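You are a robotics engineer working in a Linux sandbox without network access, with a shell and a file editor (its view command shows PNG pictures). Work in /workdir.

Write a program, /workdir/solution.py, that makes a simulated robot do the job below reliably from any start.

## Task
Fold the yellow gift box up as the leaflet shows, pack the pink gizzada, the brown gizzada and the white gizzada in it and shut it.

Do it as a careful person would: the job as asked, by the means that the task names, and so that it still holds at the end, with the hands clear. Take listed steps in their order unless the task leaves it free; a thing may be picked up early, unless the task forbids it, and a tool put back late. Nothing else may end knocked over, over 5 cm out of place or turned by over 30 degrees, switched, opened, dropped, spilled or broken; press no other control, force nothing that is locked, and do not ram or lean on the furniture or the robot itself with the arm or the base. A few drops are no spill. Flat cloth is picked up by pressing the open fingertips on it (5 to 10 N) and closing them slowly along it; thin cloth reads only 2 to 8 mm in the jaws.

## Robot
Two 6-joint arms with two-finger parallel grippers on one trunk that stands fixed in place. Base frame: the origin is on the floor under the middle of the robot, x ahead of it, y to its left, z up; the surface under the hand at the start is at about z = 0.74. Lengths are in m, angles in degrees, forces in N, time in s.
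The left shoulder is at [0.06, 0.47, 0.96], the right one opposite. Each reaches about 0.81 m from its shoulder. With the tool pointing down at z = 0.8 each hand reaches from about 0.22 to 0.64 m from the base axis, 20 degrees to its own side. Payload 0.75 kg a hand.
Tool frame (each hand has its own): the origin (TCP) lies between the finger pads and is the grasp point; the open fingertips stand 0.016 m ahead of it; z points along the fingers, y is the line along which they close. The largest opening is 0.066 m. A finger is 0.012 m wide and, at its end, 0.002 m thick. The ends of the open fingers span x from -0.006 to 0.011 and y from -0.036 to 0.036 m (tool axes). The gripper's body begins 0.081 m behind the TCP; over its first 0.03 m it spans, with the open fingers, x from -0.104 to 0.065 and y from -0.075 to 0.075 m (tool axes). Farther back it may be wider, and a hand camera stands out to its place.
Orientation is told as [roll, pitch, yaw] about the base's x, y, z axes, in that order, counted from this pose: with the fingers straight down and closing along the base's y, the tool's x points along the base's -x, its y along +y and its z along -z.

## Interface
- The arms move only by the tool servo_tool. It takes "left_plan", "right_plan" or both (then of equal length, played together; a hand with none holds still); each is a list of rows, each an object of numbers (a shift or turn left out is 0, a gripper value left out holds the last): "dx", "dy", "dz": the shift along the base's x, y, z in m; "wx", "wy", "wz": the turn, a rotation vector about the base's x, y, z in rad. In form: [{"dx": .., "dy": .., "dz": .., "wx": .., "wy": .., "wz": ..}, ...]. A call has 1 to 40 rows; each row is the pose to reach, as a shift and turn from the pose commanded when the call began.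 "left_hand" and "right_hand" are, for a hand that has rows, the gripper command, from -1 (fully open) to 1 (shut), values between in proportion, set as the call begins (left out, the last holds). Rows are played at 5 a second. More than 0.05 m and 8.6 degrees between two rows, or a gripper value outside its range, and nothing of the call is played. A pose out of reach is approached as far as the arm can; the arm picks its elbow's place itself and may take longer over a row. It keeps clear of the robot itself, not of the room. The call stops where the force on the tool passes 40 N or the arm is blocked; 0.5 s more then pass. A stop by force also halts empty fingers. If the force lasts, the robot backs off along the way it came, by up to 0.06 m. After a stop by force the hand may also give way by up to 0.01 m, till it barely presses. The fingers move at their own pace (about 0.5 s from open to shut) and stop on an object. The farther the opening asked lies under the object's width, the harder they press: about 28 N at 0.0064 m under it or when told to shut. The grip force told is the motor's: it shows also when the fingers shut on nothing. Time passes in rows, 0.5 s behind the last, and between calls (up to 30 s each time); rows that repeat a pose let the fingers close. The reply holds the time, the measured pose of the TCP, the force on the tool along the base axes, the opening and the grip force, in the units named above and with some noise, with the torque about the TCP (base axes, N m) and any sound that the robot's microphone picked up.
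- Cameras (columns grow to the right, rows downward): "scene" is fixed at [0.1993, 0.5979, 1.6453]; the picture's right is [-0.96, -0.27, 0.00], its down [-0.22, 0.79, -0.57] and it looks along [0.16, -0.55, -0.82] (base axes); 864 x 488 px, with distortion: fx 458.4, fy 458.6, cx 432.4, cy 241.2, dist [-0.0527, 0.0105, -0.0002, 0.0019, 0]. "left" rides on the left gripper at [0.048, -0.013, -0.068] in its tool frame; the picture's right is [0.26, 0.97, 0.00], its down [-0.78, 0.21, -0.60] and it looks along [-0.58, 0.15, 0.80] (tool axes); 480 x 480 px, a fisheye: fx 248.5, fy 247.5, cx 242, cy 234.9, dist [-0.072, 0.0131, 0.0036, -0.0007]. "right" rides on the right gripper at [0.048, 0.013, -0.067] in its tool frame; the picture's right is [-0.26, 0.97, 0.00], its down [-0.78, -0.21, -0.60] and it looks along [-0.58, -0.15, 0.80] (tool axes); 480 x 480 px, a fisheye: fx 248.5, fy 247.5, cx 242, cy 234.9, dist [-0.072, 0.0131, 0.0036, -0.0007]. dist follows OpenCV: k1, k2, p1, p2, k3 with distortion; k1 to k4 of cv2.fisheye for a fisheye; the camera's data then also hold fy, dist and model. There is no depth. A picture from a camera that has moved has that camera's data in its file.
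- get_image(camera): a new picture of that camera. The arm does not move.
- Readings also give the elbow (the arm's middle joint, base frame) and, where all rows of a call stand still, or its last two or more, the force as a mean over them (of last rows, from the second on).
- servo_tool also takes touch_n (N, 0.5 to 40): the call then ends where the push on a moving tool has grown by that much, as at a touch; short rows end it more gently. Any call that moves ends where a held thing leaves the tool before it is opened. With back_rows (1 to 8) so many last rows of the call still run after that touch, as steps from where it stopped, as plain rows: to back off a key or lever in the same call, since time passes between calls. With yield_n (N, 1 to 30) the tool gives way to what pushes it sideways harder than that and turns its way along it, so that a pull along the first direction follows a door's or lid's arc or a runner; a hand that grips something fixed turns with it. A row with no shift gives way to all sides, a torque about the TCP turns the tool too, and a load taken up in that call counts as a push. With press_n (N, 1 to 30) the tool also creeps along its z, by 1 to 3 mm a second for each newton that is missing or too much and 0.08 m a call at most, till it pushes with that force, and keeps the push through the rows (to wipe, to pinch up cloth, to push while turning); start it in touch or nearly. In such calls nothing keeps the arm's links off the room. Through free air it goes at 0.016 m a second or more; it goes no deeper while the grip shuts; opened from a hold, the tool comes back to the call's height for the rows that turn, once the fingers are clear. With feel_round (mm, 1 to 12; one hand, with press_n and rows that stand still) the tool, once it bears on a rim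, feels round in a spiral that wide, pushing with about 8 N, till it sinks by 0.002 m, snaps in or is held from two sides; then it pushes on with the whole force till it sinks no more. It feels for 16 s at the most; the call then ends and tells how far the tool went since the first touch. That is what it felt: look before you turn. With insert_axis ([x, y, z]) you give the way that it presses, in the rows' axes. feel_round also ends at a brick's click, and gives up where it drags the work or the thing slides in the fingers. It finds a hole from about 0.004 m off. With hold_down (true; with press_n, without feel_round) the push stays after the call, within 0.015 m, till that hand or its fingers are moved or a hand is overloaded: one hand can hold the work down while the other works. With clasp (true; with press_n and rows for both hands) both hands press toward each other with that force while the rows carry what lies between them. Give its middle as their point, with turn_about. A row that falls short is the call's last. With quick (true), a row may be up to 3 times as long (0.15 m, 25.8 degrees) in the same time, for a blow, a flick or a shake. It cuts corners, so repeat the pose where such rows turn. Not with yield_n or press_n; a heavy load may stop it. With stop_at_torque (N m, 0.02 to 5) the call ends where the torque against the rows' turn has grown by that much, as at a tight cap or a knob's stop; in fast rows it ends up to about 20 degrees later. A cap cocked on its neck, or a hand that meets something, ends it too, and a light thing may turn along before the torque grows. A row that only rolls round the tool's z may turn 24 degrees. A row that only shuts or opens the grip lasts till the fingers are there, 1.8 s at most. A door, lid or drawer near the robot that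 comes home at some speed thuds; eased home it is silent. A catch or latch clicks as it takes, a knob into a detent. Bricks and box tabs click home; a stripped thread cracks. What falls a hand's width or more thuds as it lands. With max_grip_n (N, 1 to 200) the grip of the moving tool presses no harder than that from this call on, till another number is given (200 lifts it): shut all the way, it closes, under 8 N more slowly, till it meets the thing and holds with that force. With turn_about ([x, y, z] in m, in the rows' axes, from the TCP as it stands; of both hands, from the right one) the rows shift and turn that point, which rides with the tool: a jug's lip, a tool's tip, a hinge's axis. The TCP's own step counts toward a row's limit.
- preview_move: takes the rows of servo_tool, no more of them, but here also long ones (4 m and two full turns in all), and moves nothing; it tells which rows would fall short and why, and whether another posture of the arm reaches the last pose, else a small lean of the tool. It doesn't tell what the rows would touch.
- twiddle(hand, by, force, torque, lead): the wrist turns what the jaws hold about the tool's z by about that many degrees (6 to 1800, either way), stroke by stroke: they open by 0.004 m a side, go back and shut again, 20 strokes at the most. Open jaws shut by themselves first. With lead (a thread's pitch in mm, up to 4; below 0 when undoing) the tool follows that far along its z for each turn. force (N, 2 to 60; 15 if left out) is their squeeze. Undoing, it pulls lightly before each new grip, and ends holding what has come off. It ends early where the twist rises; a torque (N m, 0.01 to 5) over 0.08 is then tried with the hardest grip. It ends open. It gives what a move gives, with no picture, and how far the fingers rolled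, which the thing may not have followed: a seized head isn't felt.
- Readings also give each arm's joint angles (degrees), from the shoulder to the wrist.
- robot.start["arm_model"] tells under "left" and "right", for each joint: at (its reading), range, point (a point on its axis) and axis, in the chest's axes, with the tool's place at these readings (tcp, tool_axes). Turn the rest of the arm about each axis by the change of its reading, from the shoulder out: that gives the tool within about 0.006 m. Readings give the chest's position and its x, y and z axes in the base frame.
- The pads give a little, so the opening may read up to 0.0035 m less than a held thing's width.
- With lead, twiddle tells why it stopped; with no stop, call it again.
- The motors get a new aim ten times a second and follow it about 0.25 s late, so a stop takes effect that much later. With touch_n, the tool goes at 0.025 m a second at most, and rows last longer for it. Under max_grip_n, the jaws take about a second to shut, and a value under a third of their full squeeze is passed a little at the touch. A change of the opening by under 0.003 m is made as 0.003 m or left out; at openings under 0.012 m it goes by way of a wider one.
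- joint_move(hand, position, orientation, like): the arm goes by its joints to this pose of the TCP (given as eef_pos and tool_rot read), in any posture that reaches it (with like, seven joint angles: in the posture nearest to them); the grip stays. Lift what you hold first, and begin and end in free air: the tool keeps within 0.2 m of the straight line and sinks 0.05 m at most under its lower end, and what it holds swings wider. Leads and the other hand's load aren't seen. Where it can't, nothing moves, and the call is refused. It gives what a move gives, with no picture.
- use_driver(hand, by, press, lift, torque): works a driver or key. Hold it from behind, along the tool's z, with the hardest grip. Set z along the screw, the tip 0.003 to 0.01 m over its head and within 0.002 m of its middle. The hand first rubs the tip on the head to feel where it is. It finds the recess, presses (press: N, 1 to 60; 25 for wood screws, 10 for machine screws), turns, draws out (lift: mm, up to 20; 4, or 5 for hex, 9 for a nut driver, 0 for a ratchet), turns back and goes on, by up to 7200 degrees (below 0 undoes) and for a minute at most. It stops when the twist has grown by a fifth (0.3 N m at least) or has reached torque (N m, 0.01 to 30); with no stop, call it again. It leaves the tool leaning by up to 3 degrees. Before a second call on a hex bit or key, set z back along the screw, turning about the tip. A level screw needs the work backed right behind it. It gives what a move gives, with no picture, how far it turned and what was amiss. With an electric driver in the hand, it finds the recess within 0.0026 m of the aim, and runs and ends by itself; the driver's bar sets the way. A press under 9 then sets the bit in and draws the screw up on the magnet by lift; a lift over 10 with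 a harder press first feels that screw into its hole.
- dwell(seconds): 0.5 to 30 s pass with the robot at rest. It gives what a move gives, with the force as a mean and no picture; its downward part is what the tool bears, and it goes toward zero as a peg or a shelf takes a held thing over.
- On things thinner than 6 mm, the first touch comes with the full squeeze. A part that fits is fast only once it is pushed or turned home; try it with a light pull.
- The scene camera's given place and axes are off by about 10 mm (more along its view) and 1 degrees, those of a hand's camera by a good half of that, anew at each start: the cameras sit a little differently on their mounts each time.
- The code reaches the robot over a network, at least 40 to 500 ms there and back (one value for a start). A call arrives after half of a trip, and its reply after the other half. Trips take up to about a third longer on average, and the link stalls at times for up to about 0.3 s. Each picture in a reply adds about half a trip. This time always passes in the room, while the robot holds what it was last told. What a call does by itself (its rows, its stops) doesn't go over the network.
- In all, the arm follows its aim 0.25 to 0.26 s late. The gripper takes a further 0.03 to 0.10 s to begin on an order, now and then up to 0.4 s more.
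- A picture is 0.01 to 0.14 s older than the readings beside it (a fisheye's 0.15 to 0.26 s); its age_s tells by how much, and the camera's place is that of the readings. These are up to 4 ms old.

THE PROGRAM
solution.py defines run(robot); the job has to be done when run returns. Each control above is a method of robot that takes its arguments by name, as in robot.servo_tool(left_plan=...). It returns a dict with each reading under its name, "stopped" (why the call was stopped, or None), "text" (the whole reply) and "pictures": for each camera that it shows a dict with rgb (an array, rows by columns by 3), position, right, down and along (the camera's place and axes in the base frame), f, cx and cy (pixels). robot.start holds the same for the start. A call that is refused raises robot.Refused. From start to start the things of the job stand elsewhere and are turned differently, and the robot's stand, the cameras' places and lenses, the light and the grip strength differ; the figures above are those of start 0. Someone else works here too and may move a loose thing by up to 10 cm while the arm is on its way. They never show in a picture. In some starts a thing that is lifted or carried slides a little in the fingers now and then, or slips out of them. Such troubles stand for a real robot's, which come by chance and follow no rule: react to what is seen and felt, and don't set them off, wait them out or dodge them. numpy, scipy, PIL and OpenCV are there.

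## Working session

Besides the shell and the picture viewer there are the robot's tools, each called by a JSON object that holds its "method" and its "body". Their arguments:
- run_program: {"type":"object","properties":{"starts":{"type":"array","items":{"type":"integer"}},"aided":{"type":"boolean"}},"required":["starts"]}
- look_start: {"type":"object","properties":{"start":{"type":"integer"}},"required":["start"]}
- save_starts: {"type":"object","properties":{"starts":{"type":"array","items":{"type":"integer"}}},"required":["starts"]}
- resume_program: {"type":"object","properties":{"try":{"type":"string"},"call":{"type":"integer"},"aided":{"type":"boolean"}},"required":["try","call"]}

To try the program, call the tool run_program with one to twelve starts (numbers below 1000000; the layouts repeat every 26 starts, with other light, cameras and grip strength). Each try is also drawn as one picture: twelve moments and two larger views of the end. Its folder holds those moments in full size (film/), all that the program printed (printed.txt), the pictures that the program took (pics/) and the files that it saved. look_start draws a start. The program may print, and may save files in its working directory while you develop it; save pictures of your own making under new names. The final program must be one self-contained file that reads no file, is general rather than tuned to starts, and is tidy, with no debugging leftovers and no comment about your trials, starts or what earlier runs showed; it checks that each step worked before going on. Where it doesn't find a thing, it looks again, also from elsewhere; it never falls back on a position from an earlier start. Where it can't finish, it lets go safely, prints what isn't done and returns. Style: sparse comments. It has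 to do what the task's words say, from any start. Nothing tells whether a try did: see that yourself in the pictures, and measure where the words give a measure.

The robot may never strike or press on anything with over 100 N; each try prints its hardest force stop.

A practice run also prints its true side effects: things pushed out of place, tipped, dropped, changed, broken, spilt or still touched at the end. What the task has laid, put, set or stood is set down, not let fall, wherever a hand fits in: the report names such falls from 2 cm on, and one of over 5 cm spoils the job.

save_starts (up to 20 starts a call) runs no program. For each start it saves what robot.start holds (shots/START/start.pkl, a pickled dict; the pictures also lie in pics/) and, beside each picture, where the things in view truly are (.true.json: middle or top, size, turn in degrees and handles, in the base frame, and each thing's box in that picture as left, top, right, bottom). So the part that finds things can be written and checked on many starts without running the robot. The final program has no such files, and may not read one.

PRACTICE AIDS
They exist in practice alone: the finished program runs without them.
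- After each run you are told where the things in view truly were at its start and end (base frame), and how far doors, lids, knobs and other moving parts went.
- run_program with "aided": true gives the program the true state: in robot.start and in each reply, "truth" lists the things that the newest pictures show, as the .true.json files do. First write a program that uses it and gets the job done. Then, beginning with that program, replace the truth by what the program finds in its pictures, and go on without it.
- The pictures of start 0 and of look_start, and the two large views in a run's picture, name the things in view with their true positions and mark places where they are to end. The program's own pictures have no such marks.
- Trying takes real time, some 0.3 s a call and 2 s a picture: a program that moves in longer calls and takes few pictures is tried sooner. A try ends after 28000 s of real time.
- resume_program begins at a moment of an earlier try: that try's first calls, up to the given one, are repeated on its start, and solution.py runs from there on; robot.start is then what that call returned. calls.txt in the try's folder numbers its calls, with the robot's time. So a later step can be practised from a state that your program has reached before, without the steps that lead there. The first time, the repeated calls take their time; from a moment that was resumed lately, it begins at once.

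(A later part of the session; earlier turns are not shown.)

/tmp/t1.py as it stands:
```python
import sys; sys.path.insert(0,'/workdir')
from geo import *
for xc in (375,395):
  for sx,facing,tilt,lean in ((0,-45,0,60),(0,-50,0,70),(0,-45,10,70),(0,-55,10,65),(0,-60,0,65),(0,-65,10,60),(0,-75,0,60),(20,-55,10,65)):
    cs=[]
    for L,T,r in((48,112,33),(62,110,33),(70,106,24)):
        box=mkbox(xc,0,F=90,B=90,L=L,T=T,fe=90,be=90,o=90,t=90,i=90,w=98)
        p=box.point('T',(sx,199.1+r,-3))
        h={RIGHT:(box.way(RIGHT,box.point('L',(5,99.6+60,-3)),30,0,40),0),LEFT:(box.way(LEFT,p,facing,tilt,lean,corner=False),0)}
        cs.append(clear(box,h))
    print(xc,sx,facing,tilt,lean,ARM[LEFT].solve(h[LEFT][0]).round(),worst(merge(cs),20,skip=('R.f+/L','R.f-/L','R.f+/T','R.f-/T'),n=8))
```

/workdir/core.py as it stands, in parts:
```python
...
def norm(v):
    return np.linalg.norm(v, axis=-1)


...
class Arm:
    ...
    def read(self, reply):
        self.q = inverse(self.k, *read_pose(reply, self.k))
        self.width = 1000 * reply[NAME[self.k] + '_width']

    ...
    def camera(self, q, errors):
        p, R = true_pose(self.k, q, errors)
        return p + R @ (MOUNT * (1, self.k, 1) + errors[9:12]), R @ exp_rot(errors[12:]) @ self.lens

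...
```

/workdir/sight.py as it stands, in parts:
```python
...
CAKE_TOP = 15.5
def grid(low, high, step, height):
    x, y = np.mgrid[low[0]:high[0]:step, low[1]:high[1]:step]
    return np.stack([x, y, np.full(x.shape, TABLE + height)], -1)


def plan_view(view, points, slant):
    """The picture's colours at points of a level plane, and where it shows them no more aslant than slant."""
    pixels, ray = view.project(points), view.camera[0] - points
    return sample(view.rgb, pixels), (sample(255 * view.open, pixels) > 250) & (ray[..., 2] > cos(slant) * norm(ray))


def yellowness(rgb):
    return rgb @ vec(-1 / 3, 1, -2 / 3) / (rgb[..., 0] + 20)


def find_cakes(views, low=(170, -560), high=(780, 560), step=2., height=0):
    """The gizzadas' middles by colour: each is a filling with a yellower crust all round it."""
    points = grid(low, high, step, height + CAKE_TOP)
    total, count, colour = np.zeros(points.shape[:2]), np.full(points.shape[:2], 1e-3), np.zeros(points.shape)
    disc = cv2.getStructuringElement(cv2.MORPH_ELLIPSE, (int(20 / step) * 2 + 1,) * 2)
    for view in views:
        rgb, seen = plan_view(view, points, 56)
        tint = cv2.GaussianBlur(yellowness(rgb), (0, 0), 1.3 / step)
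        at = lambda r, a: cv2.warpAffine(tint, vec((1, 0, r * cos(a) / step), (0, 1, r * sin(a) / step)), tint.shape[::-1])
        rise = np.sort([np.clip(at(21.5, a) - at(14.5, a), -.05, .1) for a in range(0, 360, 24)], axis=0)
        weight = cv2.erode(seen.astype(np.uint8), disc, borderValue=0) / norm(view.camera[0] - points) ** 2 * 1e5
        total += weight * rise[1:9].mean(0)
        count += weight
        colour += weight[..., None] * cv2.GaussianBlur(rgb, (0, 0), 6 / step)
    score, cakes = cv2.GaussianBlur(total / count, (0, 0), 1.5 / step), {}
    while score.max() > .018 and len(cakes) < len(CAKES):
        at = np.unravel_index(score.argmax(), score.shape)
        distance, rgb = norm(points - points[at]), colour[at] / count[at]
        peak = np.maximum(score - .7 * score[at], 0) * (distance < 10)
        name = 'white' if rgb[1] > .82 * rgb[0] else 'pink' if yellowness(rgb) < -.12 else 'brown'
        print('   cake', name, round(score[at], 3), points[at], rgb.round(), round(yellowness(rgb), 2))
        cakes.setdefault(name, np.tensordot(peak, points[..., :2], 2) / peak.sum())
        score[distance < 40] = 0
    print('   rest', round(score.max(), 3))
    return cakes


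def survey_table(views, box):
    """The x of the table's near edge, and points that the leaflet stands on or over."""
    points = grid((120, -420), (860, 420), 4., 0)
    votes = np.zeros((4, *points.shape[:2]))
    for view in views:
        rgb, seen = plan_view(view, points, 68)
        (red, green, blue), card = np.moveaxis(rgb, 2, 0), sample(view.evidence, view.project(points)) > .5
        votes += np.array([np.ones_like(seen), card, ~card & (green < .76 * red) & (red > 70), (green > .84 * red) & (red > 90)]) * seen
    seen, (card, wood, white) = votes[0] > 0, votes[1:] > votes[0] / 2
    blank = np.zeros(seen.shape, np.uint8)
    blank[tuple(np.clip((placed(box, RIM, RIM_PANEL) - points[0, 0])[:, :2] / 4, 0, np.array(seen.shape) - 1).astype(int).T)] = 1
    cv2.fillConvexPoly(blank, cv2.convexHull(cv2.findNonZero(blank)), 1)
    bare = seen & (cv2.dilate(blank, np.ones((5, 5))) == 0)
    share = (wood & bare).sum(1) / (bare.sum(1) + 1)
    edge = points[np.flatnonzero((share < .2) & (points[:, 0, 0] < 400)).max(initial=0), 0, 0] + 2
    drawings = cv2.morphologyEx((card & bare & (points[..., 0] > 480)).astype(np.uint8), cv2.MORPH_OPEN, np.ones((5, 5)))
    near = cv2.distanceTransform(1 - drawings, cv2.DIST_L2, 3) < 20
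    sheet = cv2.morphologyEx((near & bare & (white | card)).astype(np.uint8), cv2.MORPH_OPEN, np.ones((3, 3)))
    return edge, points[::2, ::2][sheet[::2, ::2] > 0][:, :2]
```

```bash
cd /workdir && cat dev.py solution.py d.sh p.sh t4.py t5.py t6.py geo.py mont.py; python3 old/lay.py
```

```text
import pickle,traceback,sys
from ops import *
np.set_printoptions(precision=1,suppress=True,linewidth=200)
SHORT={'front wall':'F','back wall':'B','lid':'L','tuck flap':'T'}
for s in ('left','right'):
    for a,b in (('front ear','fe'),('back ear','be'),('outer wall','o'),('wall top','t'),('inner wall','i'),('lid wing','w')): SHORT[s+' '+a]=s[0]+b
class Spy:
    def __init__(s,robot,n=0): s.r=robot;s.n=n;s.start=robot.start;s.truth=robot.start.get('truth');s.Refused=robot.Refused;s.pics=[]
    def __getattr__(s,name):
        def f(**kw):
            r=getattr(s.r,name)(**kw);s.n+=1;s.truth=r.get('truth',s.truth)
            extra=[l for l in r['text'].split('\n') if not l.startswith(('t:','left_','right_','chest','left joints','right joints','stop'))]
            if name!='get_image' and (extra or r['stopped']): print('  !!',r['stopped'],str(extra)[:300])
            return r
        return f
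REF={'F':((0,-75.5),(0,-51.6)),'B':((0,75.6),(0,51.6)),'L':((0,149.5),(0,99.6)),'T':((0,219.9),(0,199.1))}
for s_,k_ in (('l',-1),('r',1)):
    for n_,c_,p_ in (('fe',(127,-74.1),(105,-76.2)),('be',(127,74.1),(105,76.2)),('w',(114,150.6),(97,148)),('o',(132.5,0),(108.2,0)),('t',(159.8,0),(156.3,0)),('i',(186.3,0),(163.2,0))):
        REF[s_+n_]=((k_*c_[0],c_[1]),(k_*p_[0],p_[1]))
def true_state(t):
    t=t['things'] if isinstance(t,dict) else t
    T={x['name']:x for x in t};b=T['yellow gift box']
    S={SHORT[n[16:]]:x for n,x in T.items() if 'now' in x};A={n:x['now'] for n,x in S.items()}
    miss=set()
    for n in S:
        while (n:=PANELS[n][0])!='floor':
            if n not in A: miss.add(n)
    miss=sorted(miss)
    def f(x):
        F=folded({**dict.fromkeys(HINGES,0),**A,**dict(zip(miss,x[6:]))});R=about(2,x[2])@exp_rot([x[4],x[5],0]);o=vec(x[0],x[1],740+x[3])
        r=[R@(0,0,1.5)+o-1000*vec(*b['centre']),[x[2]-b['yaw']],.3*x[4:6]/(1+10*b['tilt'])*5,x[6:]*.001]
        for n,v in S.items():
            for key,p in zip(('centre','pivot'),REF[n]): r.append(R@(F[n][0]@vec(*p,1.5)+F[n][1])+o-1000*vec(*v[key]))
        return np.concatenate(r)
    x=least_squares(f,np.r_[1000*vec(*b['centre'][:2]),b['yaw'],0,0,0,np.full(len(miss),45.)]).x
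    A.update(zip(miss,x[6:]))
    return x[:3],A,b['tilt'],{n.split()[0]:vec(*x['centre'])*1000 for n,x in T.items() if n.endswith('gizzada')}
def fmt(A): return ' '.join(f'{n}={A[n]:.0f}' for n in sorted(A) if abs(A[n])>.5 or abs(OLD.get(n,0))>1)
CAL22={LEFT:np.r_[.42,.72,-.65,-1.31,3.47,-1.52,11.36,1.67,2.73+1,np.zeros(6)],RIGHT:np.r_[-1.79,.03,0,5.33,-2.35,.62,-8.16,-4.31,.7+1,np.zeros(6)]}
SEEN={};OLD={}
class Dev(Job):
    verbose=True;last=''
    def note(s,tag=''):
        o=f'{s.robot.n} {tag}'
        if s.verbose:
          for k,a in s.arm.items():
            sig=(tuple(a.goal),round(a.width/3))
            if SEEN.get(k)==sig: continue
            SEEN[k]=sig
            p=s.box.local(a.pose().p);e=p-s.box.local(a.target().p)
            o+=f' | {NAME[k][0]} {p.round().astype(int)} e{e.round().astype(int)} w{a.width:.0f} g{s.reply[NAME[k]+"_finger_force"]:.0f}'
        if s.robot.truth:
            x,A,tilt,G=true_state(s.robot.truth)
            for n,g in G.items():
                if norm(g-OLD.get(n,g+9))>.7: o+=f' | {n} {s.box.local(g)}'
                OLD[n]=g
            d=s.box.local(np.r_[x[:2],TABLE])[:2]
            o+=f' | box d{d} {wrap(x[2]-s.box.yaw):.1f} {"tilt %s "%tilt if tilt else ""}{fmt({n:v for n,v in A.items() if abs(v-OLD.get(n,0))>1.2 or not tag})}';OLD.update({n:v for n,v in A.items() if abs(v-OLD.get(n,0))>1.2})
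        print(o,flush=True)
    def play(s,rows,options):
        import geo
        c={}
        if s.verbose:
          n=max(map(len,rows.values()));W=s._ways[:] if 0 else None
          for i in sorted(set(list(range(0,n,1 if s.free else 2))+[n-1])):
            h={}
            for k,a in s.arm.items():
                w=a.width if NAME[k]+'_hand' not in options else 33*(1-options[NAME[k]+'_hand'])
                h[k]=(s._aimed[k][min(i,len(s._aimed[k])-1)] if k in rows and s._aimed[k] else a.target(),w)
            for key,v in geo.clear(s.box,h,leaf=635-s.box.place[0]).items(): c[key]=min(v,c.get(key,1e9))
          c={k:v for k,v in c.items() if s.free and v<4 and not k.endswith('floor') or not ('.f' in k.split('/')[0] and '.' not in k.split('/')[1] and k.split('/')[1] not in('table','leaflet'))}
          t=geo.worst(c,s.margin)
          if t and t!=Dev.last: print('   ~',s.robot.n+1,t)
          Dev.last=t
        for k in rows: del s._aimed[k][:len(rows[k])]
        s.send(rows,options)
    def send(s,rows,options): Job.play(s,rows,options)
    margin=8;free=False
    def travel(s,*a,**kw):
        s.free=True
        try: super().travel(*a,**kw)
        finally: del s.free
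    def move(s,*a,**kw):
        s._aimed={k:[] for k in NAME}
        for k,arm in s.arm.items(): arm.aim=(lambda k,arm:lambda w:(s._aimed[k].append(w),Arm.aim(arm,w))[1])(k,arm)
        try: super().move(*a,**kw)
        except Slipped: raise
        except Trouble:
            for k,p in a[0].items():
                for w in (p if isinstance(p,list) else [p]): print('    q',NAME[k],s.arm[k].solve(w).round())
            raise
        finally:
            for arm in s.arm.values(): del arm.aim
    def shot(s,c='scene'): return s.robot.get_image(camera=c)
    def view(s,k):
        v=super().view(k)
        pickle.dump(dict(k=k,n=s.robot.n,picture=v.picture,arms=s.arm,box=s.box,truth=s.robot.truth),open(f'view{s.robot.n:03d}.pkl','wb'))
        return v
class Truthy(Dev):
    def track(s,*a,**kw):
        x,A,_,G=true_state(s.robot.truth);s.box.place=x;s.box.angle.update(A);s.cakes=G
def drive(robot,stages,resume=None,cls=Truthy):
    if robot is None: return dry(stages,resume)
    spy=Spy(robot,resume[1] if resume else 0);job=cls(spy);hist={}
    try:
        if resume:
            hist=pickle.load(open(f'/workdir/runs/{resume[0]}/hist.pkl','rb'));hist={n:v for n,v in hist.items() if n<=resume[1]}
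            job.__dict__.update(pickle.loads(hist[resume[1]]))
        else:
            job.synchronise()
            if cls is Truthy:
                for k in NAME: job.arm[k].errors=CAL22[k]
                job.track()
        for st in stages:
            eval(st,dict(globals(),j=job)) if isinstance(st,str) else st(job)
            hist[spy.n]=pickle.dumps({k:v for k,v in job.__dict__.items() if k!='robot'})
            print('== done',st if isinstance(st,str) else st.__name__,'call',spy.n,'t',job.reply['t'])
    except Exception:
        print(traceback.format_exc()[-700:])
        try: job.note('exc')
        except Exception: pass
    finally: pickle.dump(hist,open('hist.pkl','wb'));print('\n'*3+' '*3000)
def tips(j,k):
    a=j.arm[k];p,R=a.pose()[:2]
    return [min((j.box.local(p+R@vec(x,s*k*a.width/2,0)) for x in(-6,6)),key=lambda v:v[2]) for s in(-1,1)]
class FakeRobot:
    n=0;truth=None
class Dry(Dev):
    def view(s,k): pass
    def track(s,*a,**kw): pass
    def note(s,tag=''): pass
    def wait(s,t): pass
    def shot(s,c=0): pass
    def send(s,rows,options):
        s.robot.n+=1
        for k in rows:
            a=s.arm[k];a.q=a.goal;a.command=rows[k][-1]
            if NAME[k]+'_hand' in options: a.width=33*(1-options[NAME[k]+'_hand'])
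def dry(stages,resume):
    job=Dry.__new__(Dry);job.robot=FakeRobot();job.robot.n=resume[1]
    job.__dict__.update(pickle.loads(pickle.load(open(f'/workdir/runs/{resume[0]}/hist.pkl','rb'))[resume[1]]))
    for st in stages:
        eval(st,dict(globals(),j=job)) if isinstance(st,str) else st(job)
        print('== dry',st if isinstance(st,str) else st.__name__,job.robot.n)
    return job
def need(ok): assert ok
import sys; sys.path.insert(0,'/workdir')
from dev import *
def touches(j):
    T=[];c=j.box.world(vec(0,40,0))
    for k in NAME:
        for dx,dy,f,t,l in ((0,60,0,0,7),(-40,60,0,0,40),(40,70,0,0,55),(0,70,90,20,-10),(-30,60,-90,-20,10)):
            w=lambda z,F=0: Frame(*c[:2],-90).way(k,(dy,dx,z),f,t,l,force=(0,0,-F))
            if not j.arm[k].reaches(w(30),5) or j.clearance(k,w(3),0)<0: continue
            j.travel({k:w(30)},60,opening=0);j.move({k:[w(10),w(3),w(3,6)]},speed=30,rest=2)
            z=min(j.arm[k].fingertip(s)[2] for s in(-1,1))-TABLE;T.append((k,j.arm[k].q,j.arm[k].width));print('touch',k,f,t,l,round(z,1))
            j.move({k:[w(3),w(30)]})
        j.stand_by([k])
    pickle.dump(T,open('touch.pkl','wb'))
def run(robot): drive(robot,['j.find_blank(),j.note()','j.sight_blank(GAZES),j.settled_view(LEFT),j.settled_view(RIGHT),j.note()',touches],cls=Dev)
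cd /workdir; python3 -c "import solution; solution.run(None)" 2>&1 | tail -${1:-40}
#!/bin/bash
for d in runs/${1}*; do [ $(ls -d runs/${1}* | wc -l) -gt 1 ] && echo "## $d"; grep -v '^\s*$' $d/printed.txt | cut -c1-${2:-260}; done
from t2 import *
import warnings;warnings.simplefilter('ignore')
def load(run):
    out=[]
    S,arms,pl,T=pickle.load(open(f'cal_{run}.pkl','rb'))
    for f in sorted(glob.glob(f'runs/{run}*/view*.pkl')):
        d=pickle.load(open(f,'rb'))
        for k in NAME: d['arms'][k].errors=arms[k].errors
        v=View(d['picture'],d['arms'],d['k']);v.d=d;out.append(v)
    b=Box();b.place=pl[0]
    return out,b
if __name__=='__main__':
  ims=[]
  for run in sys.argv[1:]:
    V,b=load(run)
    for z in (0,15):
        X,Y=np.mgrid[850:100:-1.5,600:-600:-1.5];P=np.stack([X,Y,0*X+740+z],-1);L=[]
        for v in V:
            uv=v.project(P);c=sample(v.rgb,uv);ok=(sample(v.open.astype(np.float32),uv)>.99)&(norm(P-v.camera[0])<2.3*(v.camera[0][2]-740));c[~ok]=np.nan;L.append(c)
        im=np.uint8(np.nan_to_num(np.nanmedian(L,0)))[:,:,::-1].copy();ims.append(im)
  grid(ims,2)
from t4 import *
ims=[]
for run in ('061','062_start5','062_start8'):
    V,b=load(run);x,_,_,G=true_state(V[0].d['truth']);G.update(true_state(V[1].d['truth'])[3]);fr=Frame(*x)
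    for n,g in G.items():
        c=b.world(fr.local(g));X,Y=np.mgrid[45:-45:-.6,45:-45:-.6];P=np.stack([X+c[0],Y+c[1],0*X+757],-1)
        W=[v for v in V if sample(v.open.astype(np.float32),v.project(P[50:100,50:100])).mean()>.99]
        W.sort(key=lambda v:norm(v.camera[0][:2]-c[:2])/(v.camera[0][2]-740))
        row=[np.uint8(sample(v.picture['rgb'],v.project(P)))[:,:,::-1].copy() for v in W[:11]]
        row+=[row[0]*0]*(11-len(row))
        for im in row: cv2.circle(im,(75,75),1,(0,255,0))
        ims+=row
grid(ims,11)
from t4 import *
for run in sys.argv[1:]:
    V,b=load(run);x,_,_,G=true_state(V[0].d['truth']);G.update(true_state(V[1].d['truth'])[3]);fr=Frame(*x)
    G={n:b.world(fr.local(g))[:2] for n,g in G.items()}
    t=time.time();e,L=survey_table(V,b);print(run,'edge',e,'leaf',L.min(0),L.max(0),len(L),round(time.time()-t,1))
    for W in (V,V[:2]+V[-2:],V[:2]):
        t=time.time();C=find_cakes(W);print(len(W),{n:C[n]-G[n] for n in C},round(time.time()-t,1))
from blank import *
from scipy.spatial import ConvexHull
from functools import lru_cache
np.set_printoptions(precision=1,suppress=True,linewidth=200)
def bx(x,y,z): return np.array([(a,b,c) for a in x for b in y for c in z],float)
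class Part:
    def __init__(s,V):
        h=ConvexHull(V);s.V=V[h.vertices];s.E=np.unique(h.equations.round(6),axis=0);s.T=V[h.simplices]
        e={tuple(sorted((t[i],t[i-1]))) for t in h.simplices for i in range(3)}
        s.P=np.concatenate([np.linspace(V[a],V[b],int(norm(V[a]-V[b])/6)+2) for a,b in e])
    def dist(s,P): return (P@s.E[:,:3].T+s.E[:,3]).max(1).min()
@lru_cache(None)
def parts(k,w):
    D={}
    for s,n in ((1,'f+'),(-1,'f-')):
        V=np.r_[bx((-6,6),(0,2),(0,)),bx((-20,20),(0,20),(-40,)),bx((-29,29),(2,26),(-60,)),bx((-29,29),(4,28),(-68,)),bx((-22,22),(5,28),(-97,))]
        V[:,1]=s*(V[:,1]+w/2);D[n]=Part(V)
    D['rail']=Part(bx((-32,23),(-75,75),(-97,-118)))
    D['body']=Part(np.r_[bx((-40,20),(-26,26),(-118,)),bx((-38,38),(-38,38),(-160,-235))])
    D['d405']=Part(np.array([(x,y,z) for y in(-23,23) for x,z in((-40,-147),(-76,-153),(-108,-135),(-100,-107),(-66,-125),(-40,-128))],float))
    D['cam']=Part(np.array([(x,k*12+y,z) for y in(-12,12) for x,z in((22,-104),(22,-98),(50,-84),(63,-96),(48,-111))],float))
    return D
def _pts(poly):
    poly=np.array(poly,float)
    e=np.concatenate([np.linspace(a,b,int(norm(a-b)/2)+2) for a,b in zip(poly,np.roll(poly,-1,0))])
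    g=np.mgrid[poly[:,0].min():poly[:,0].max():3,poly[:,1].min():poly[:,1].max():3].reshape(2,-1).T
    g=g[[cv2.pointPolygonTest(poly.astype(np.float32),tuple(p),False)>0 for p in g]]
    p=np.r_[e,g];return np.c_[p,np.full(len(p),1.5)]
PTS={n:_pts(v[4]) for n,v in PANELS.items()}
ARM={k:Arm.__new__(Arm) for k in NAME}
for k,a in ARM.items(): a.k=k;a.errors=np.zeros(15)
def mkbox(x=360,y=0,**A):
    b=Box();b.place=vec(x,y,-90)
    for n,v in A.items():
        for m in ([n] if n in HINGES else ['l'+n,'r'+n]): b.angle[m]=v
    return b
def forearm(k,way):
    q=ARM[k].solve(way);J=chain(k,q)[3];return np.linspace(J[3],J[2],12)
def clear(box,hands,leaf=270):
    """hands: {k:(way,width)} -> {label: clearance}"""
    F=folded(box.angle);W={n:box.world(PTS[n]@F[n][0].T+F[n][1]) for n in PTS};out={}
    for k,(way,w) in hands.items():
        h=NAME[k][0].upper();D=parts(k,round(w))
        for n,P in W.items():
            Q=(P-way.p)@way.R
            for m,part in D.items():
                lo,hi=part.V.min(0)-30,part.V.max(0)+30;q=Q[((Q>lo)&(Q<hi)).all(1)]
                if len(q): out[f'{h}.{m}/{n}']=part.dist(q)-1.5
        for m,part in D.items():
            V=part.V@way.R.T+way.p
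            if m[0]!='f': out[f'{h}.{m}/table']=V[:,2].min()-TABLE
            else: out[f'{h}.{m}/table']=V[part.V[:,2]<-30][:,2].min()-TABLE+15
            out[f'{h}.{m}/stand']=np.maximum(V[:,0]-185,V[:,2]-880).min()+10
            out[f'{h}.{m}/leaflet']=(box.place[0]+leaf+.3*(V[:,2]-TABLE)-V[:,0]).min()
        q=ARM[k].solve(way);m=np.minimum(q-LIMITS[0],LIMITS[1]-q);out[f'{h}.joint{m.argmin()+1}']=m.min()*2
    if len(hands)==2:
        for k in NAME:
            (a,wa),(b,wb)=hands[k],hands[-k]
            for m,p in parts(k,round(wa)).items():
                Q=(p.P@a.R.T+a.p-b.p)@b.R
                for n,o in parts(-k,round(wb)).items():
                    key=f'L.{m}/R.{n}' if k==LEFT else f'L.{n}/R.{m}';out[key]=min(out.get(key,1e9),o.dist(Q))
            for n,o in parts(-k,round(wb)).items(): out[f'{NAME[k][0].upper()}.arm/{n}']=o.dist((forearm(k,a)-b.p)@b.R)-30
    return out
def worst(c,lim=12,skip=(),n=8): return ' '.join(f'{k}={v:.0f}' for k,v in sorted(c.items(),key=lambda x:x[1]) if v<lim and not any(s in k for s in skip))[:n*22]
def low(c,skip=()): return min(v for k,v in c.items() if not any(s in k for s in skip))
def render(box,hands,az=20,el=25,size=420,scale=1.,centre=(0,0,80)):
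    V=about(0,el-90)@about(2,-az);T=[];F=folded(box.angle)
    for n,v in PANELS.items():
        p=np.c_[v[4],np.full(len(v[4]),1.5)]@F[n][0].T+F[n][1];c=p.mean(0)
        T+=[(np.array([c,a,b]),(40,200,240),(1,2)) for a,b in zip(p,np.roll(p,-1,0))]
    for k,(way,w) in hands.items():
        for part in parts(k,round(w)).values(): T+=[(box.local(t@way.R.T+way.p),(200,140,110) if k==LEFT else (120,130,200),None) for t in part.T]
    im=np.full((size,size,3),255,np.uint8);Z=np.full((size,size),-1e9);yy,xx=np.mgrid[:size,:size]
    for t,col,e in T:
        u=(t-centre)@V.T*scale*[1,-1,1]+[size/2,size/2,0];n=np.cross(u[1]-u[0],u[2]-u[0])
        if abs(n[2])<1e-6: continue
        m=np.zeros((size,size),np.uint8);cv2.fillConvexPoly(m,np.int32(u[:,:2]*8),1,8,3);m=m>0
        z=np.clip(u[0,2]-(n[0]*(xx[m]-u[0,0])+n[1]*(yy[m]-u[0,1]))/n[2],u[:,2].min(),u[:,2].max());ok=z>Z[m];n/=norm(n)
        i=(yy[m][ok],xx[m][ok]);Z[i]=z[ok];im[i]=np.array(col)*(.5+.5*abs(n@[.3,-.5,.81]))
    return im
def show(frames,views=((0,5),(90,5),(25,40)),**kw):
    cv2.imwrite('m.png',np.vstack([np.hstack([render(b,h,*v,**kw) for v in views]) for b,h in frames]))
from scipy.optimize import minimize
def optimise(f,x0,step,n=250,tries=1):
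    """f(x)->dict of clearances"""
    def cost(x):
        v=np.array(list(f(x).values()));return np.log(np.exp(-np.minimum(v,60)/3).sum())*3
    x0=np.array(x0,float);step=np.broadcast_to(step,x0.shape)
    for _ in range(tries): x0=minimize(cost,x0,method='Nelder-Mead',options=dict(maxfev=n,initial_simplex=np.r_[[x0],x0+np.diag(step)])).x
    print(x0.round(),worst(f(x0),25,n=7));return x0
def merge(cs):
    c={}
    for d in cs:
        for k,v in d.items(): c[k]=min(v,c.get(k,1e9))
    return c
import cv2,numpy as np,glob,sys
# mont.py run pattern[,pattern] [cols] [width] [crop x0,y0,x1,y1]
d=glob.glob(f'runs/{sys.argv[1]}*')[0]
f=[]
for p in sys.argv[2].split(','): f+=sorted(glob.glob(f'{d}/pics/*{p}*.png')) if not p.startswith('f') else sorted(glob.glob(f'{d}/film/{p[1:]}*.png'))
cols=int(sys.argv[3]) if len(sys.argv)>3 else 3
W=int(sys.argv[4]) if len(sys.argv)>4 else 500
ims=[]
for x in f:
    i=cv2.imread(x)
    if len(sys.argv)>5 and i.shape[1]>480:
        a=list(map(int,sys.argv[5].split(',')));i=i[a[1]:a[3],a[0]:a[2]]
    i=cv2.resize(i,(W,int(W*i.shape[0]/i.shape[1])),interpolation=cv2.INTER_CUBIC if W>i.shape[1] else cv2.INTER_AREA)
    cv2.putText(i,x.split('/')[-1][:-4],(5,18),0,.55,(0,255,0),2);ims.append(i)
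rows=[]
for k in range(0,len(ims),cols):
    r=ims[k:k+cols];h=max(i.shape[0] for i in r);o=np.zeros((h,W*cols,3),np.uint8)
    for j,i in enumerate(r): o[:i.shape[0],j*W:(j+1)*W]=i
    rows.append(o)
cv2.imwrite('m.png',np.vstack(rows))
 0 box [ 317.   81. -101.] p[270. 390.] b[457. 226.] w[ 477. -293.] 
 1 box [445. -13. -24.] p[456. 298.] b[228. 328.] w[ 378. -366.] 
 2 box [399. -86.   7.] p[241. 223.] b[341. 295.] w[ 343. -370.] 
 3 box [ 347. -118.  -77.] p[363. 236.] b[268. 201.] w[ 316. -367.] 
 4 box [ 358.  -22. -119.] p[406. 279.] b[523. 225.] w[ 294. -312.] 
 5 box [358. -45. -96.] p[639. 155.] b[510. 246.] w[ 548. -268.] 
 6 box [ 395. -130.  -45.] p[292. 211.] b[357. 322.] w[ 425. -347.] 
 7 box [416. -67.  52.] p[449. 201.] b[469. 308.] w[ 408. -299.] 
 8 box [ 291. -113.  -93.] p[278. 245.] b[441. 219.] w[ 411. -407.] 
 9 box [390.   9. -93.] p[375. 290.] b[549. 278.] w[ 430. -284.] 
10 box [408. -62. -15.] p[297. 216.] b[457. 236.] w[ 403. -350.] 
11 box [ 443. -120.  111.] p[531. 242.] b[409. 201.] w[ 338. -379.] 
12 box [445.  56.  93.] p[340. 317.] b[634. 149.] w[ 480. -264.] 
13 box [ 352.    8. -115.] p[406. 350.] b[225. 300.] w[ 375. -305.] 
14 box [345. -48. -79.] p[252. 244.] b[356. 319.] w[ 271. -307.] 
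15 box [352. -83. -94.] p[655. 154.] b[461. 248.] w[ 579. -298.] 
16 box [365.  13. 136.] p[465. 203.] b[505. 320.] w[ 356. -292.] 
17 box [440.  -2. 152.] p[330. 270.] b[517. 205.] w[ 560. -279.] 
18 box [435. -11. 138.] p[303. 284.] b[395. 292.] w[ 316. -309.] 
19 box [379. 105. -81.] p[401. 431.] b[241. 310.] w[ 468. -283.] 
20 box [430.  16.  82.] p[317. 225.] b[581. 227.] w[ 373. -283.] 
21 box [378. -95. -87.] p[375. 251.] b[685. 206.] w[ 511. -288.] 
22 box [337. -35. -88.] p[285. 345.] b[434. 212.] w[ 420. -290.] 
23 box [499.   1. 100.] p[361. 208.] b[569. 221.] w[ 436. -290.] 
24 box [ 376. -108.  -33.] p[345. 239.] b[264. 272.] w[ 346. -430.] 
25 box [ 343.  -57. -102.] p[439. 229.] b[518. 304.] w[ 382. -343.] 
```

View /workdir/start0/pics/000_scene.png

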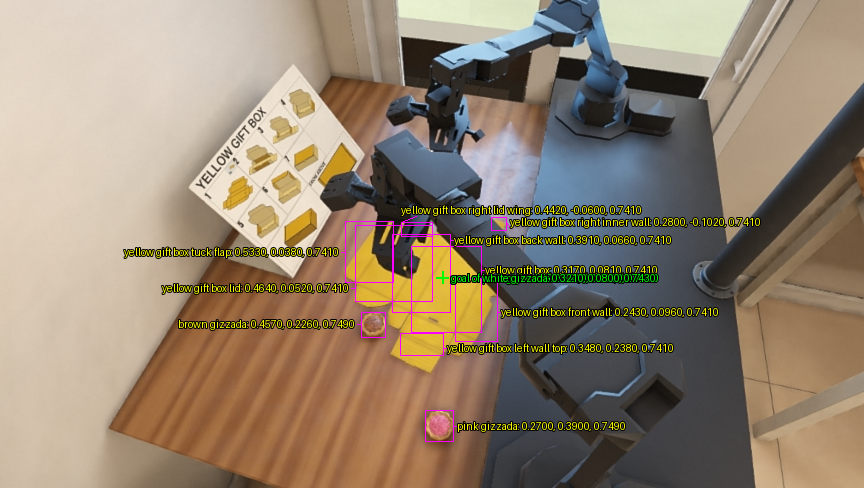

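```bash
cd /workdir && python3 t5.py && cat t1.py t2.py
```

```text
import pickle,time,cam
from sight import *
np.set_printoptions(precision=1,suppress=True,linewidth=200)
def overlay(v,box,camera=None,edges=None,z=1):
    im=v.picture['rgb'][:,:,::-1].copy();im[v.evidence==0]=im[v.evidence==0]//2+np.uint8([60,0,0])
    im=cv2.resize(im,None,fx=z,fy=z,interpolation=cv2.INTER_CUBIC)
    for o in np.split(v.project(placed(box,v.rim(box),RIM_PANEL),camera),RIM_SPLITS): cv2.polylines(im,[np.int32(((o+.5)*z-.5)*8)],True,(0,0,255),1,cv2.LINE_AA,3)
    if edges is not None:
        for p in edges.pixels: cv2.circle(im,tuple(np.int32((p+.5)*z)),1,(0,255,0),-1)
    return im
def grid(ims,n): 
    ims=ims+[ims[0]*0]*(-len(ims)%n);cv2.imwrite('m.png',np.vstack([np.hstack(ims[i:i+n]) for i in range(0,len(ims),n)]))
if __name__=='__main__':
  ims=[]
  for i in range(0,26,2):
    s=pickle.load(open(f'shots/{i}/start.pkl','rb'));arms={k:Arm(k,s) for k in NAME};b=cam.truth(i)['yellow gift box']
    V=[View(s['pictures'][NAME[k]],arms,k) for k in NAME];t=time.time()
    box=search(V,Box());t=time.time()-t
    print(i,box.place-[b['centre'][0]*1000,b['centre'][1]*1000,b['yaw']],round(t,1),round(agreement(V,box),2),end=' ')
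    for v in V:
        f=fit_camera(v,box);c=None
        if f: c=(box.world(f[0]),about(2,box.yaw)@f[1]);print(np.sqrt(np.diag(f[2]))*10,end='')
        else: print('none',end=' ')
        if len(ims)<12: ims.append(overlay(v,box,c,v.edges(box,2,c)))
    print()
  grid(ims,4)
import glob,sys
from t1 import *
from dev import true_state
def views(run):
    out=[]
    for f in sorted(glob.glob(f'runs/{run}*/view*.pkl')):
        d=pickle.load(open(f,'rb'));v=View(d['picture'],d['arms'],d['k']);v.d=d;out.append(v)
    return out
def tz(arms,T):
    o=[]
    for k,q,w in T:
        a=arms[k];a.q=q;a.width=w;o.append(min(a.fingertip(s)[2] for s in(-1,1))-TABLE)
    return np.array(o)
if __name__=='__main__':
  for run in sys.argv[1:]:
    V=views(run)[2:];S=[]
    for v in V:
        f=fit_camera(v,v.d['box'])
        if f: S.append(Sighting(v.k,v.q,0,*f))
    arms=V[0].d['arms'];t=time.time()
    pl,m=fit_arms(arms,S,[V[0].d['box'].place]);print(run,len(S),len(V),time.time()-t,pl[0]-true_state(V[0].d['truth'])[0]);print(m)
    for a in arms.values(): print(a.errors)
    T=pickle.load(open(glob.glob(f'runs/{run}*/touch.pkl')[0],'rb'));print('touch',tz(arms,T))
    fr=Frame(*pl[0]);E=[]
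    for s in S:
        p,R=arms[s.k].camera(s.q,arms[s.k].errors);E.append(np.r_[fr.local(p)-s.p,10*log_rot(about(2,-fr.yaw)@R@s.R.T),np.sqrt(np.diag(s.covariance))*[1,1,1,10,10,10]])
    E=np.array(E);print('rms',np.sqrt((E**2).mean(0)))
    pickle.dump((S,arms,pl,T),open(f'cal_{run}.pkl','wb'))
```

View /workdir/m.png

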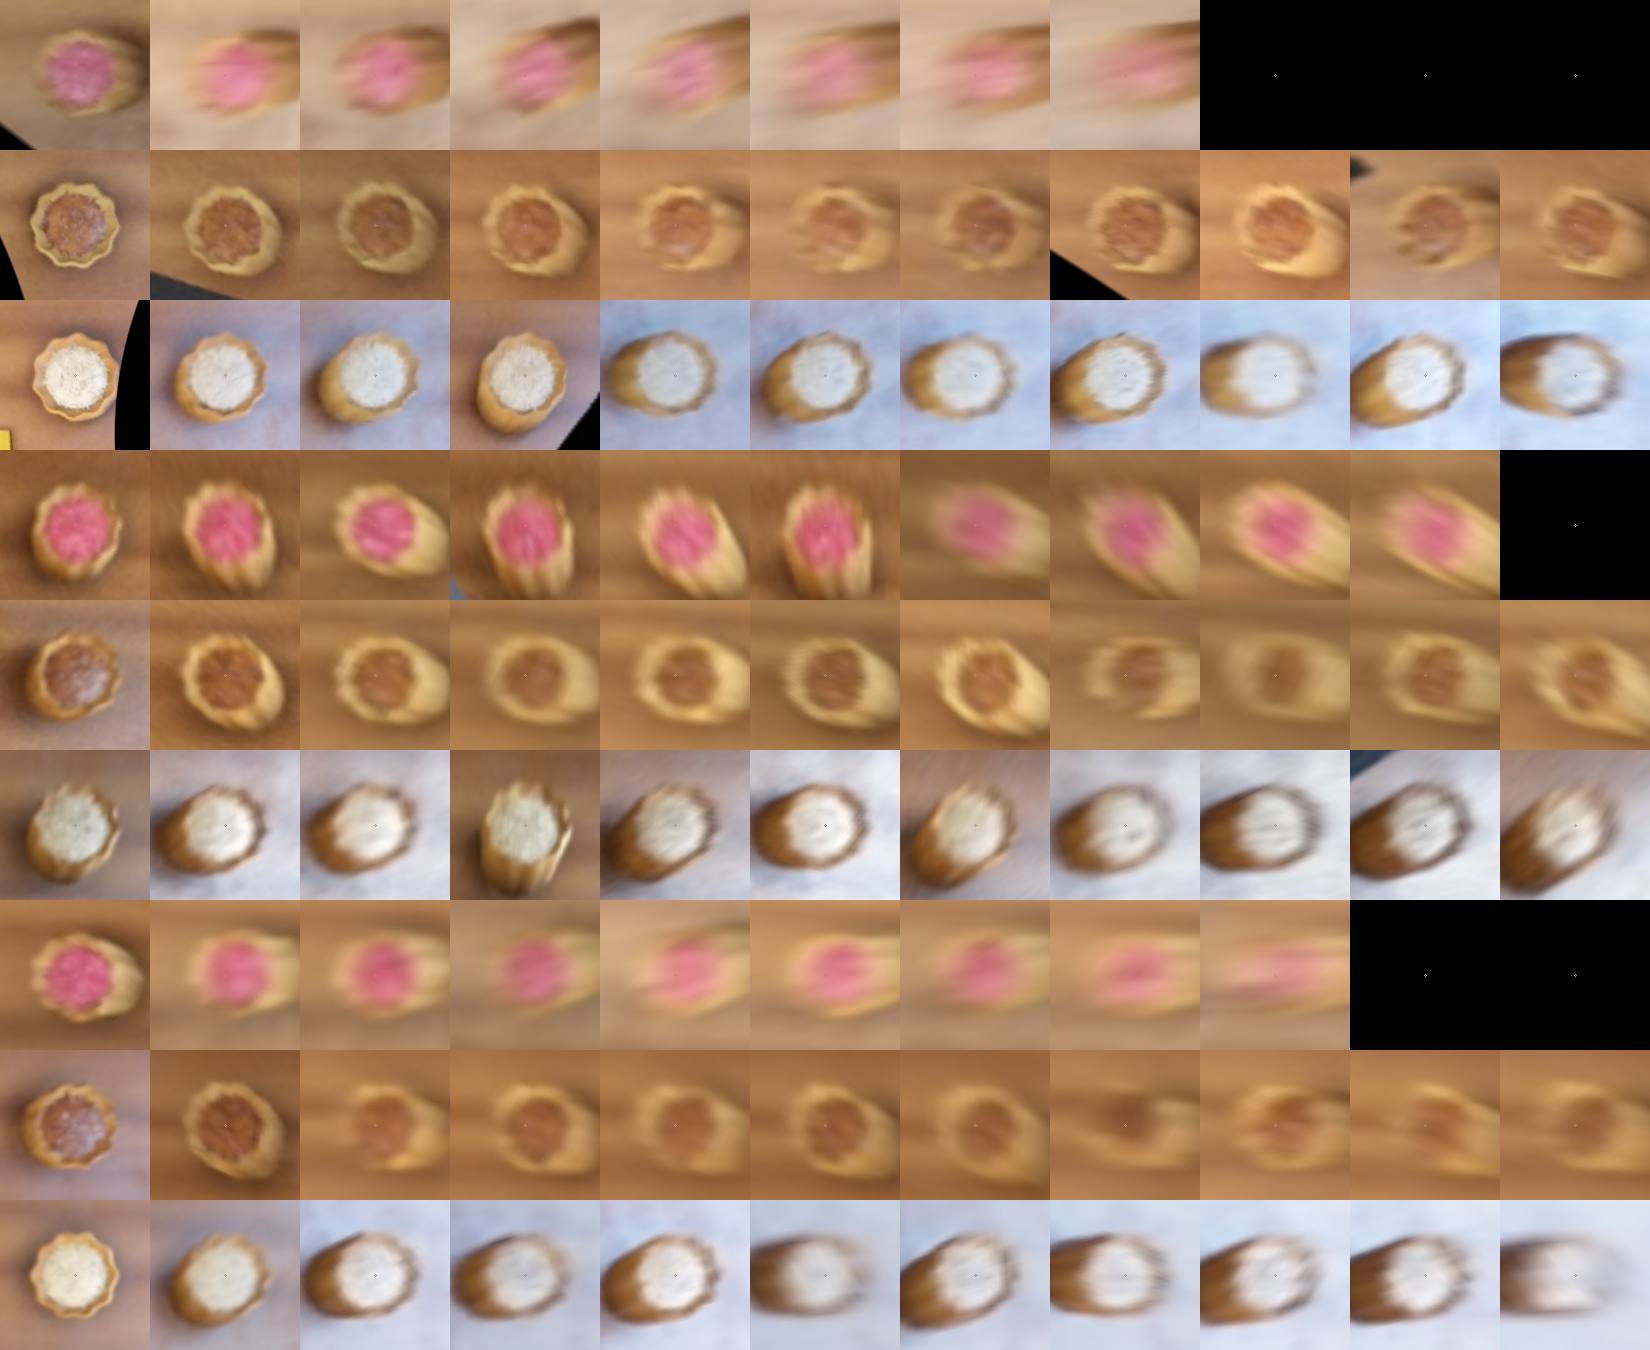

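```bash
cd /workdir && python3 - <<'E'
import re
s=open('sight.py').read()
i=s.index('def find_cakes');j=s.index('def survey_table')
s=s[:i]+'''def find_cakes(views, low=(170, -560), high=(780, 560), step=2., height=0):
    """The gizzadas' middles by colour: each is a filling with a crust all round it that is yellower, or less blue."""
    points = grid(low, high, step, height + CAKE_TOP)
    total, count, colour = np.zeros((*points.shape[:2], 2)), np.full((*points.shape[:2], 1), 1e-3), np.zeros(points.shape)
    disc = cv2.getStructuringElement(cv2.MORPH_ELLIPSE, (int(20 / step) * 2 + 1,) * 2)
    for view in views:
        rgb, seen = plan_view(view, points, 56)
        tint = cv2.GaussianBlur(np.dstack([yellowness(rgb), -np.log(rgb[..., 2] + 20) / 4]), (0, 0), 1.3 / step)
        at = lambda r, a: cv2.warpAffine(tint, vec((1, 0, r * cos(a) / step), (0, 1, r * sin(a) / step)), seen.shape[::-1])
        rise = np.sort([np.clip(at(21.5, a) - at(14.5, a), -.05, .1) for a in range(0, 360, 24)], axis=0)
        weight = (cv2.erode(seen.astype(np.uint8), disc, borderValue=0) / norm(view.camera[0] - points) ** 2 * 1e5)[..., None]
        total += weight * rise[1:9].mean(0)
        count += weight
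        colour += weight * cv2.GaussianBlur(rgb, (0, 0), 6 / step)
    ring, rgb = cv2.GaussianBlur(total / count, (0, 0), 1.5 / step), colour / count
    (red, green, blue), tint = np.moveaxis(rgb, 2, 0), yellowness(rgb)
    scores = {'pink': ring[..., 0] * (tint < -.12) * (green < .75 * red) * (red > 70),
              'brown': ring[..., 0] * (tint > -.12) * (green < .75 * red) * (red > 70) * (blue < green),
              'white': ring[..., 1] * (green > .8 * red) * (blue > .6 * red) * (red > 100)}
    cakes = {}
    for name, score in scores.items():
        at = np.unravel_index(score.argmax(), score.shape)
        distance = norm(points - points[at])
        print('   cake', name, round(score[at], 3), points[at], rgb[at].round(), round(tint[at], 2), 'next', round(score[distance > 30].max(), 3), points[np.unravel_index((score*(distance>30)).argmax(), score.shape)])
        if score[at] > .025:
            peak = np.maximum(score - .7 * score[at], 0) * (distance < 10)
            cakes[name] = np.tensordot(peak, points[..., :2], 2) / peak.sum()
    return cakes


'''+s[j:]
open('sight.py','w').write(s)
E
python3 t6.py 061 062_start5 062_start8
```

```text
061 edge 374.0 leaf [ 640. -132.] [856. 364.] 1494 0.1
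   cake pink 0.0 [ 170.  -560.   755.5] [0. 0. 0.] 0.0 next 0.0 [ 170.  -560.   755.5]
   cake brown 0.043 [428.  220.  755.5] [153. 105.  76.] 0.02 next 0.012 [522.   92.  755.5]
   cake white 0.081 [ 424.  -280.   755.5] [217. 211. 204.] 0.01 next 0.04 [640.  172.  755.5]
30 {'brown': array([-0.3, -0.6]), 'white': array([-0.1,  1.3])} 2.7
   cake pink 0.0 [ 170.  -560.   755.5] [0. 0. 0.] 0.0 next 0.0 [ 170.  -560.   755.5]
   cake brown 0.055 [430.  222.  755.5] [160. 112.  85.] 0.01 next 0.016 [528.  100.  755.5]
   cake white 0.04 [640.  172.  755.5] [200. 199. 196.] 0.01 next 0.034 [642.  128.  755.5]
4 {'brown': array([0.3, 1.1]), 'white': array([216.6, 456. ])} 0.4
   cake pink 0.0 [ 170.  -560.   755.5] [0. 0. 0.] 0.0 next 0.0 [ 170.  -560.   755.5]
   cake brown 0.055 [430.  222.  755.5] [160. 112.  85.] 0.01 next 0.016 [528.  100.  755.5]
   cake white 0.04 [640.  172.  755.5] [200. 199. 196.] 0.01 next 0.034 [642.  128.  755.5]
2 {'brown': array([0.3, 1.1]), 'white': array([216.6, 456. ])} 0.2
062_start5 edge 382.0 leaf [ 720. -300.] [856. 140.] 698 0.1
   cake pink 0.1 [640.  150.  755.5] [213. 108. 125.] -0.2 next 0.0 [ 170.  -560.   755.5]
   cake brown 0.047 [512.  242.  755.5] [156. 107.  80.] 0.01 next 0.012 [308.  124.  755.5]
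   cake white 0.078 [ 546.  -270.   755.5] [203. 198. 184.] 0.03 next 0.035 [270.  392.  755.5]
32 {'pink': array([-1.3, -1.4]), 'brown': array([-0.1, -0.8]), 'white': array([-0.7,  0.7])} 2.3
   cake pink 0.1 [640.  150.  755.5] [213. 108. 125.] -0.2 next 0.0 [ 170.  -560.   755.5]
   cake brown 0.056 [512.  242.  755.5] [157. 116. 100.] -0.01 next 0.027 [ 404.  -230.   755.5]
   cake white 0.048 [ 540.  -284.   755.5] [199. 189. 166.] 0.05 next 0.035 [270.  392.  755.5]
4 {'pink': array([-1.1, -1.3]), 'brown': array([ 0.6, -0.7]), 'white': array([ -7., -13.])} 0.3
   cake pink 0.1 [640.  150.  755.5] [213. 108. 125.] -0.2 next 0.0 [ 170.  -560.   755.5]
   cake brown 0.02 [476.   78.  755.5] [153. 114.  85.] 0.03 next 0.019 [568.   46.  755.5]
   cake white 0.028 [ 732.  -122.   755.5] [168. 155. 130.] 0.06 next 0.025 [246.  -70.  755.5]
2 {'pink': array([-1.1, -1.3]), 'white': array([183.6, 148.6])} 0.2
062_start8 edge 182.0 leaf [ 656. -340.] [856. 100.] 1046 0.1
   cake pink 0.1 [280.  246.  755.5] [203. 102. 124.] -0.22 next 0.0 [ 170.  -560.   755.5]
   cake brown 0.055 [444.  220.  755.5] [150. 104.  86.] -0.02 next 0.016 [240.   56.  755.5]
   cake white 0.081 [ 416.  -404.   755.5] [225. 217. 199.] 0.04 next 0.043 [ 658.  -198.   755.5]
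32 {'pink': array([-0.9, -0.4]), 'brown': array([-0.2,  0.3]), 'white': array([-0.2,  1.3])} 2.3
   cake pink 0.0 [ 170.  -560.   755.5] [0. 0. 0.] 0.0 next 0.0 [ 170.  -560.   755.5]
   cake brown 0.073 [444.  222.  755.5] [159. 117. 110.] -0.05 next 0.027 [ 230.  -284.   755.5]
   cake white 0.087 [ 418.  -404.   755.5] [230. 220. 199.] 0.04 next 0.042 [652.  -32.  755.5]
4 {'brown': array([-0.1,  1.7]), 'white': array([0.4, 2. ])} 0.3
   cake pink 0.0 [ 170.  -560.   755.5] [0. 0. 0.] 0.0 next 0.0 [ 170.  -560.   755.5]
   cake brown 0.021 [248.   66.  755.5] [139. 101.  79.] 0.01 next 0.012 [298.  114.  755.5]
   cake white 0.042 [652.  -32.  755.5] [213. 199. 179.] 0.04 next 0.032 [650.   74.  755.5]
2 {'white': array([236.4, 374.8])} 0.2
```

```bash
cd /workdir && python3 t4.py 061 062_start5 062_start8
```

```text
(no output)
```

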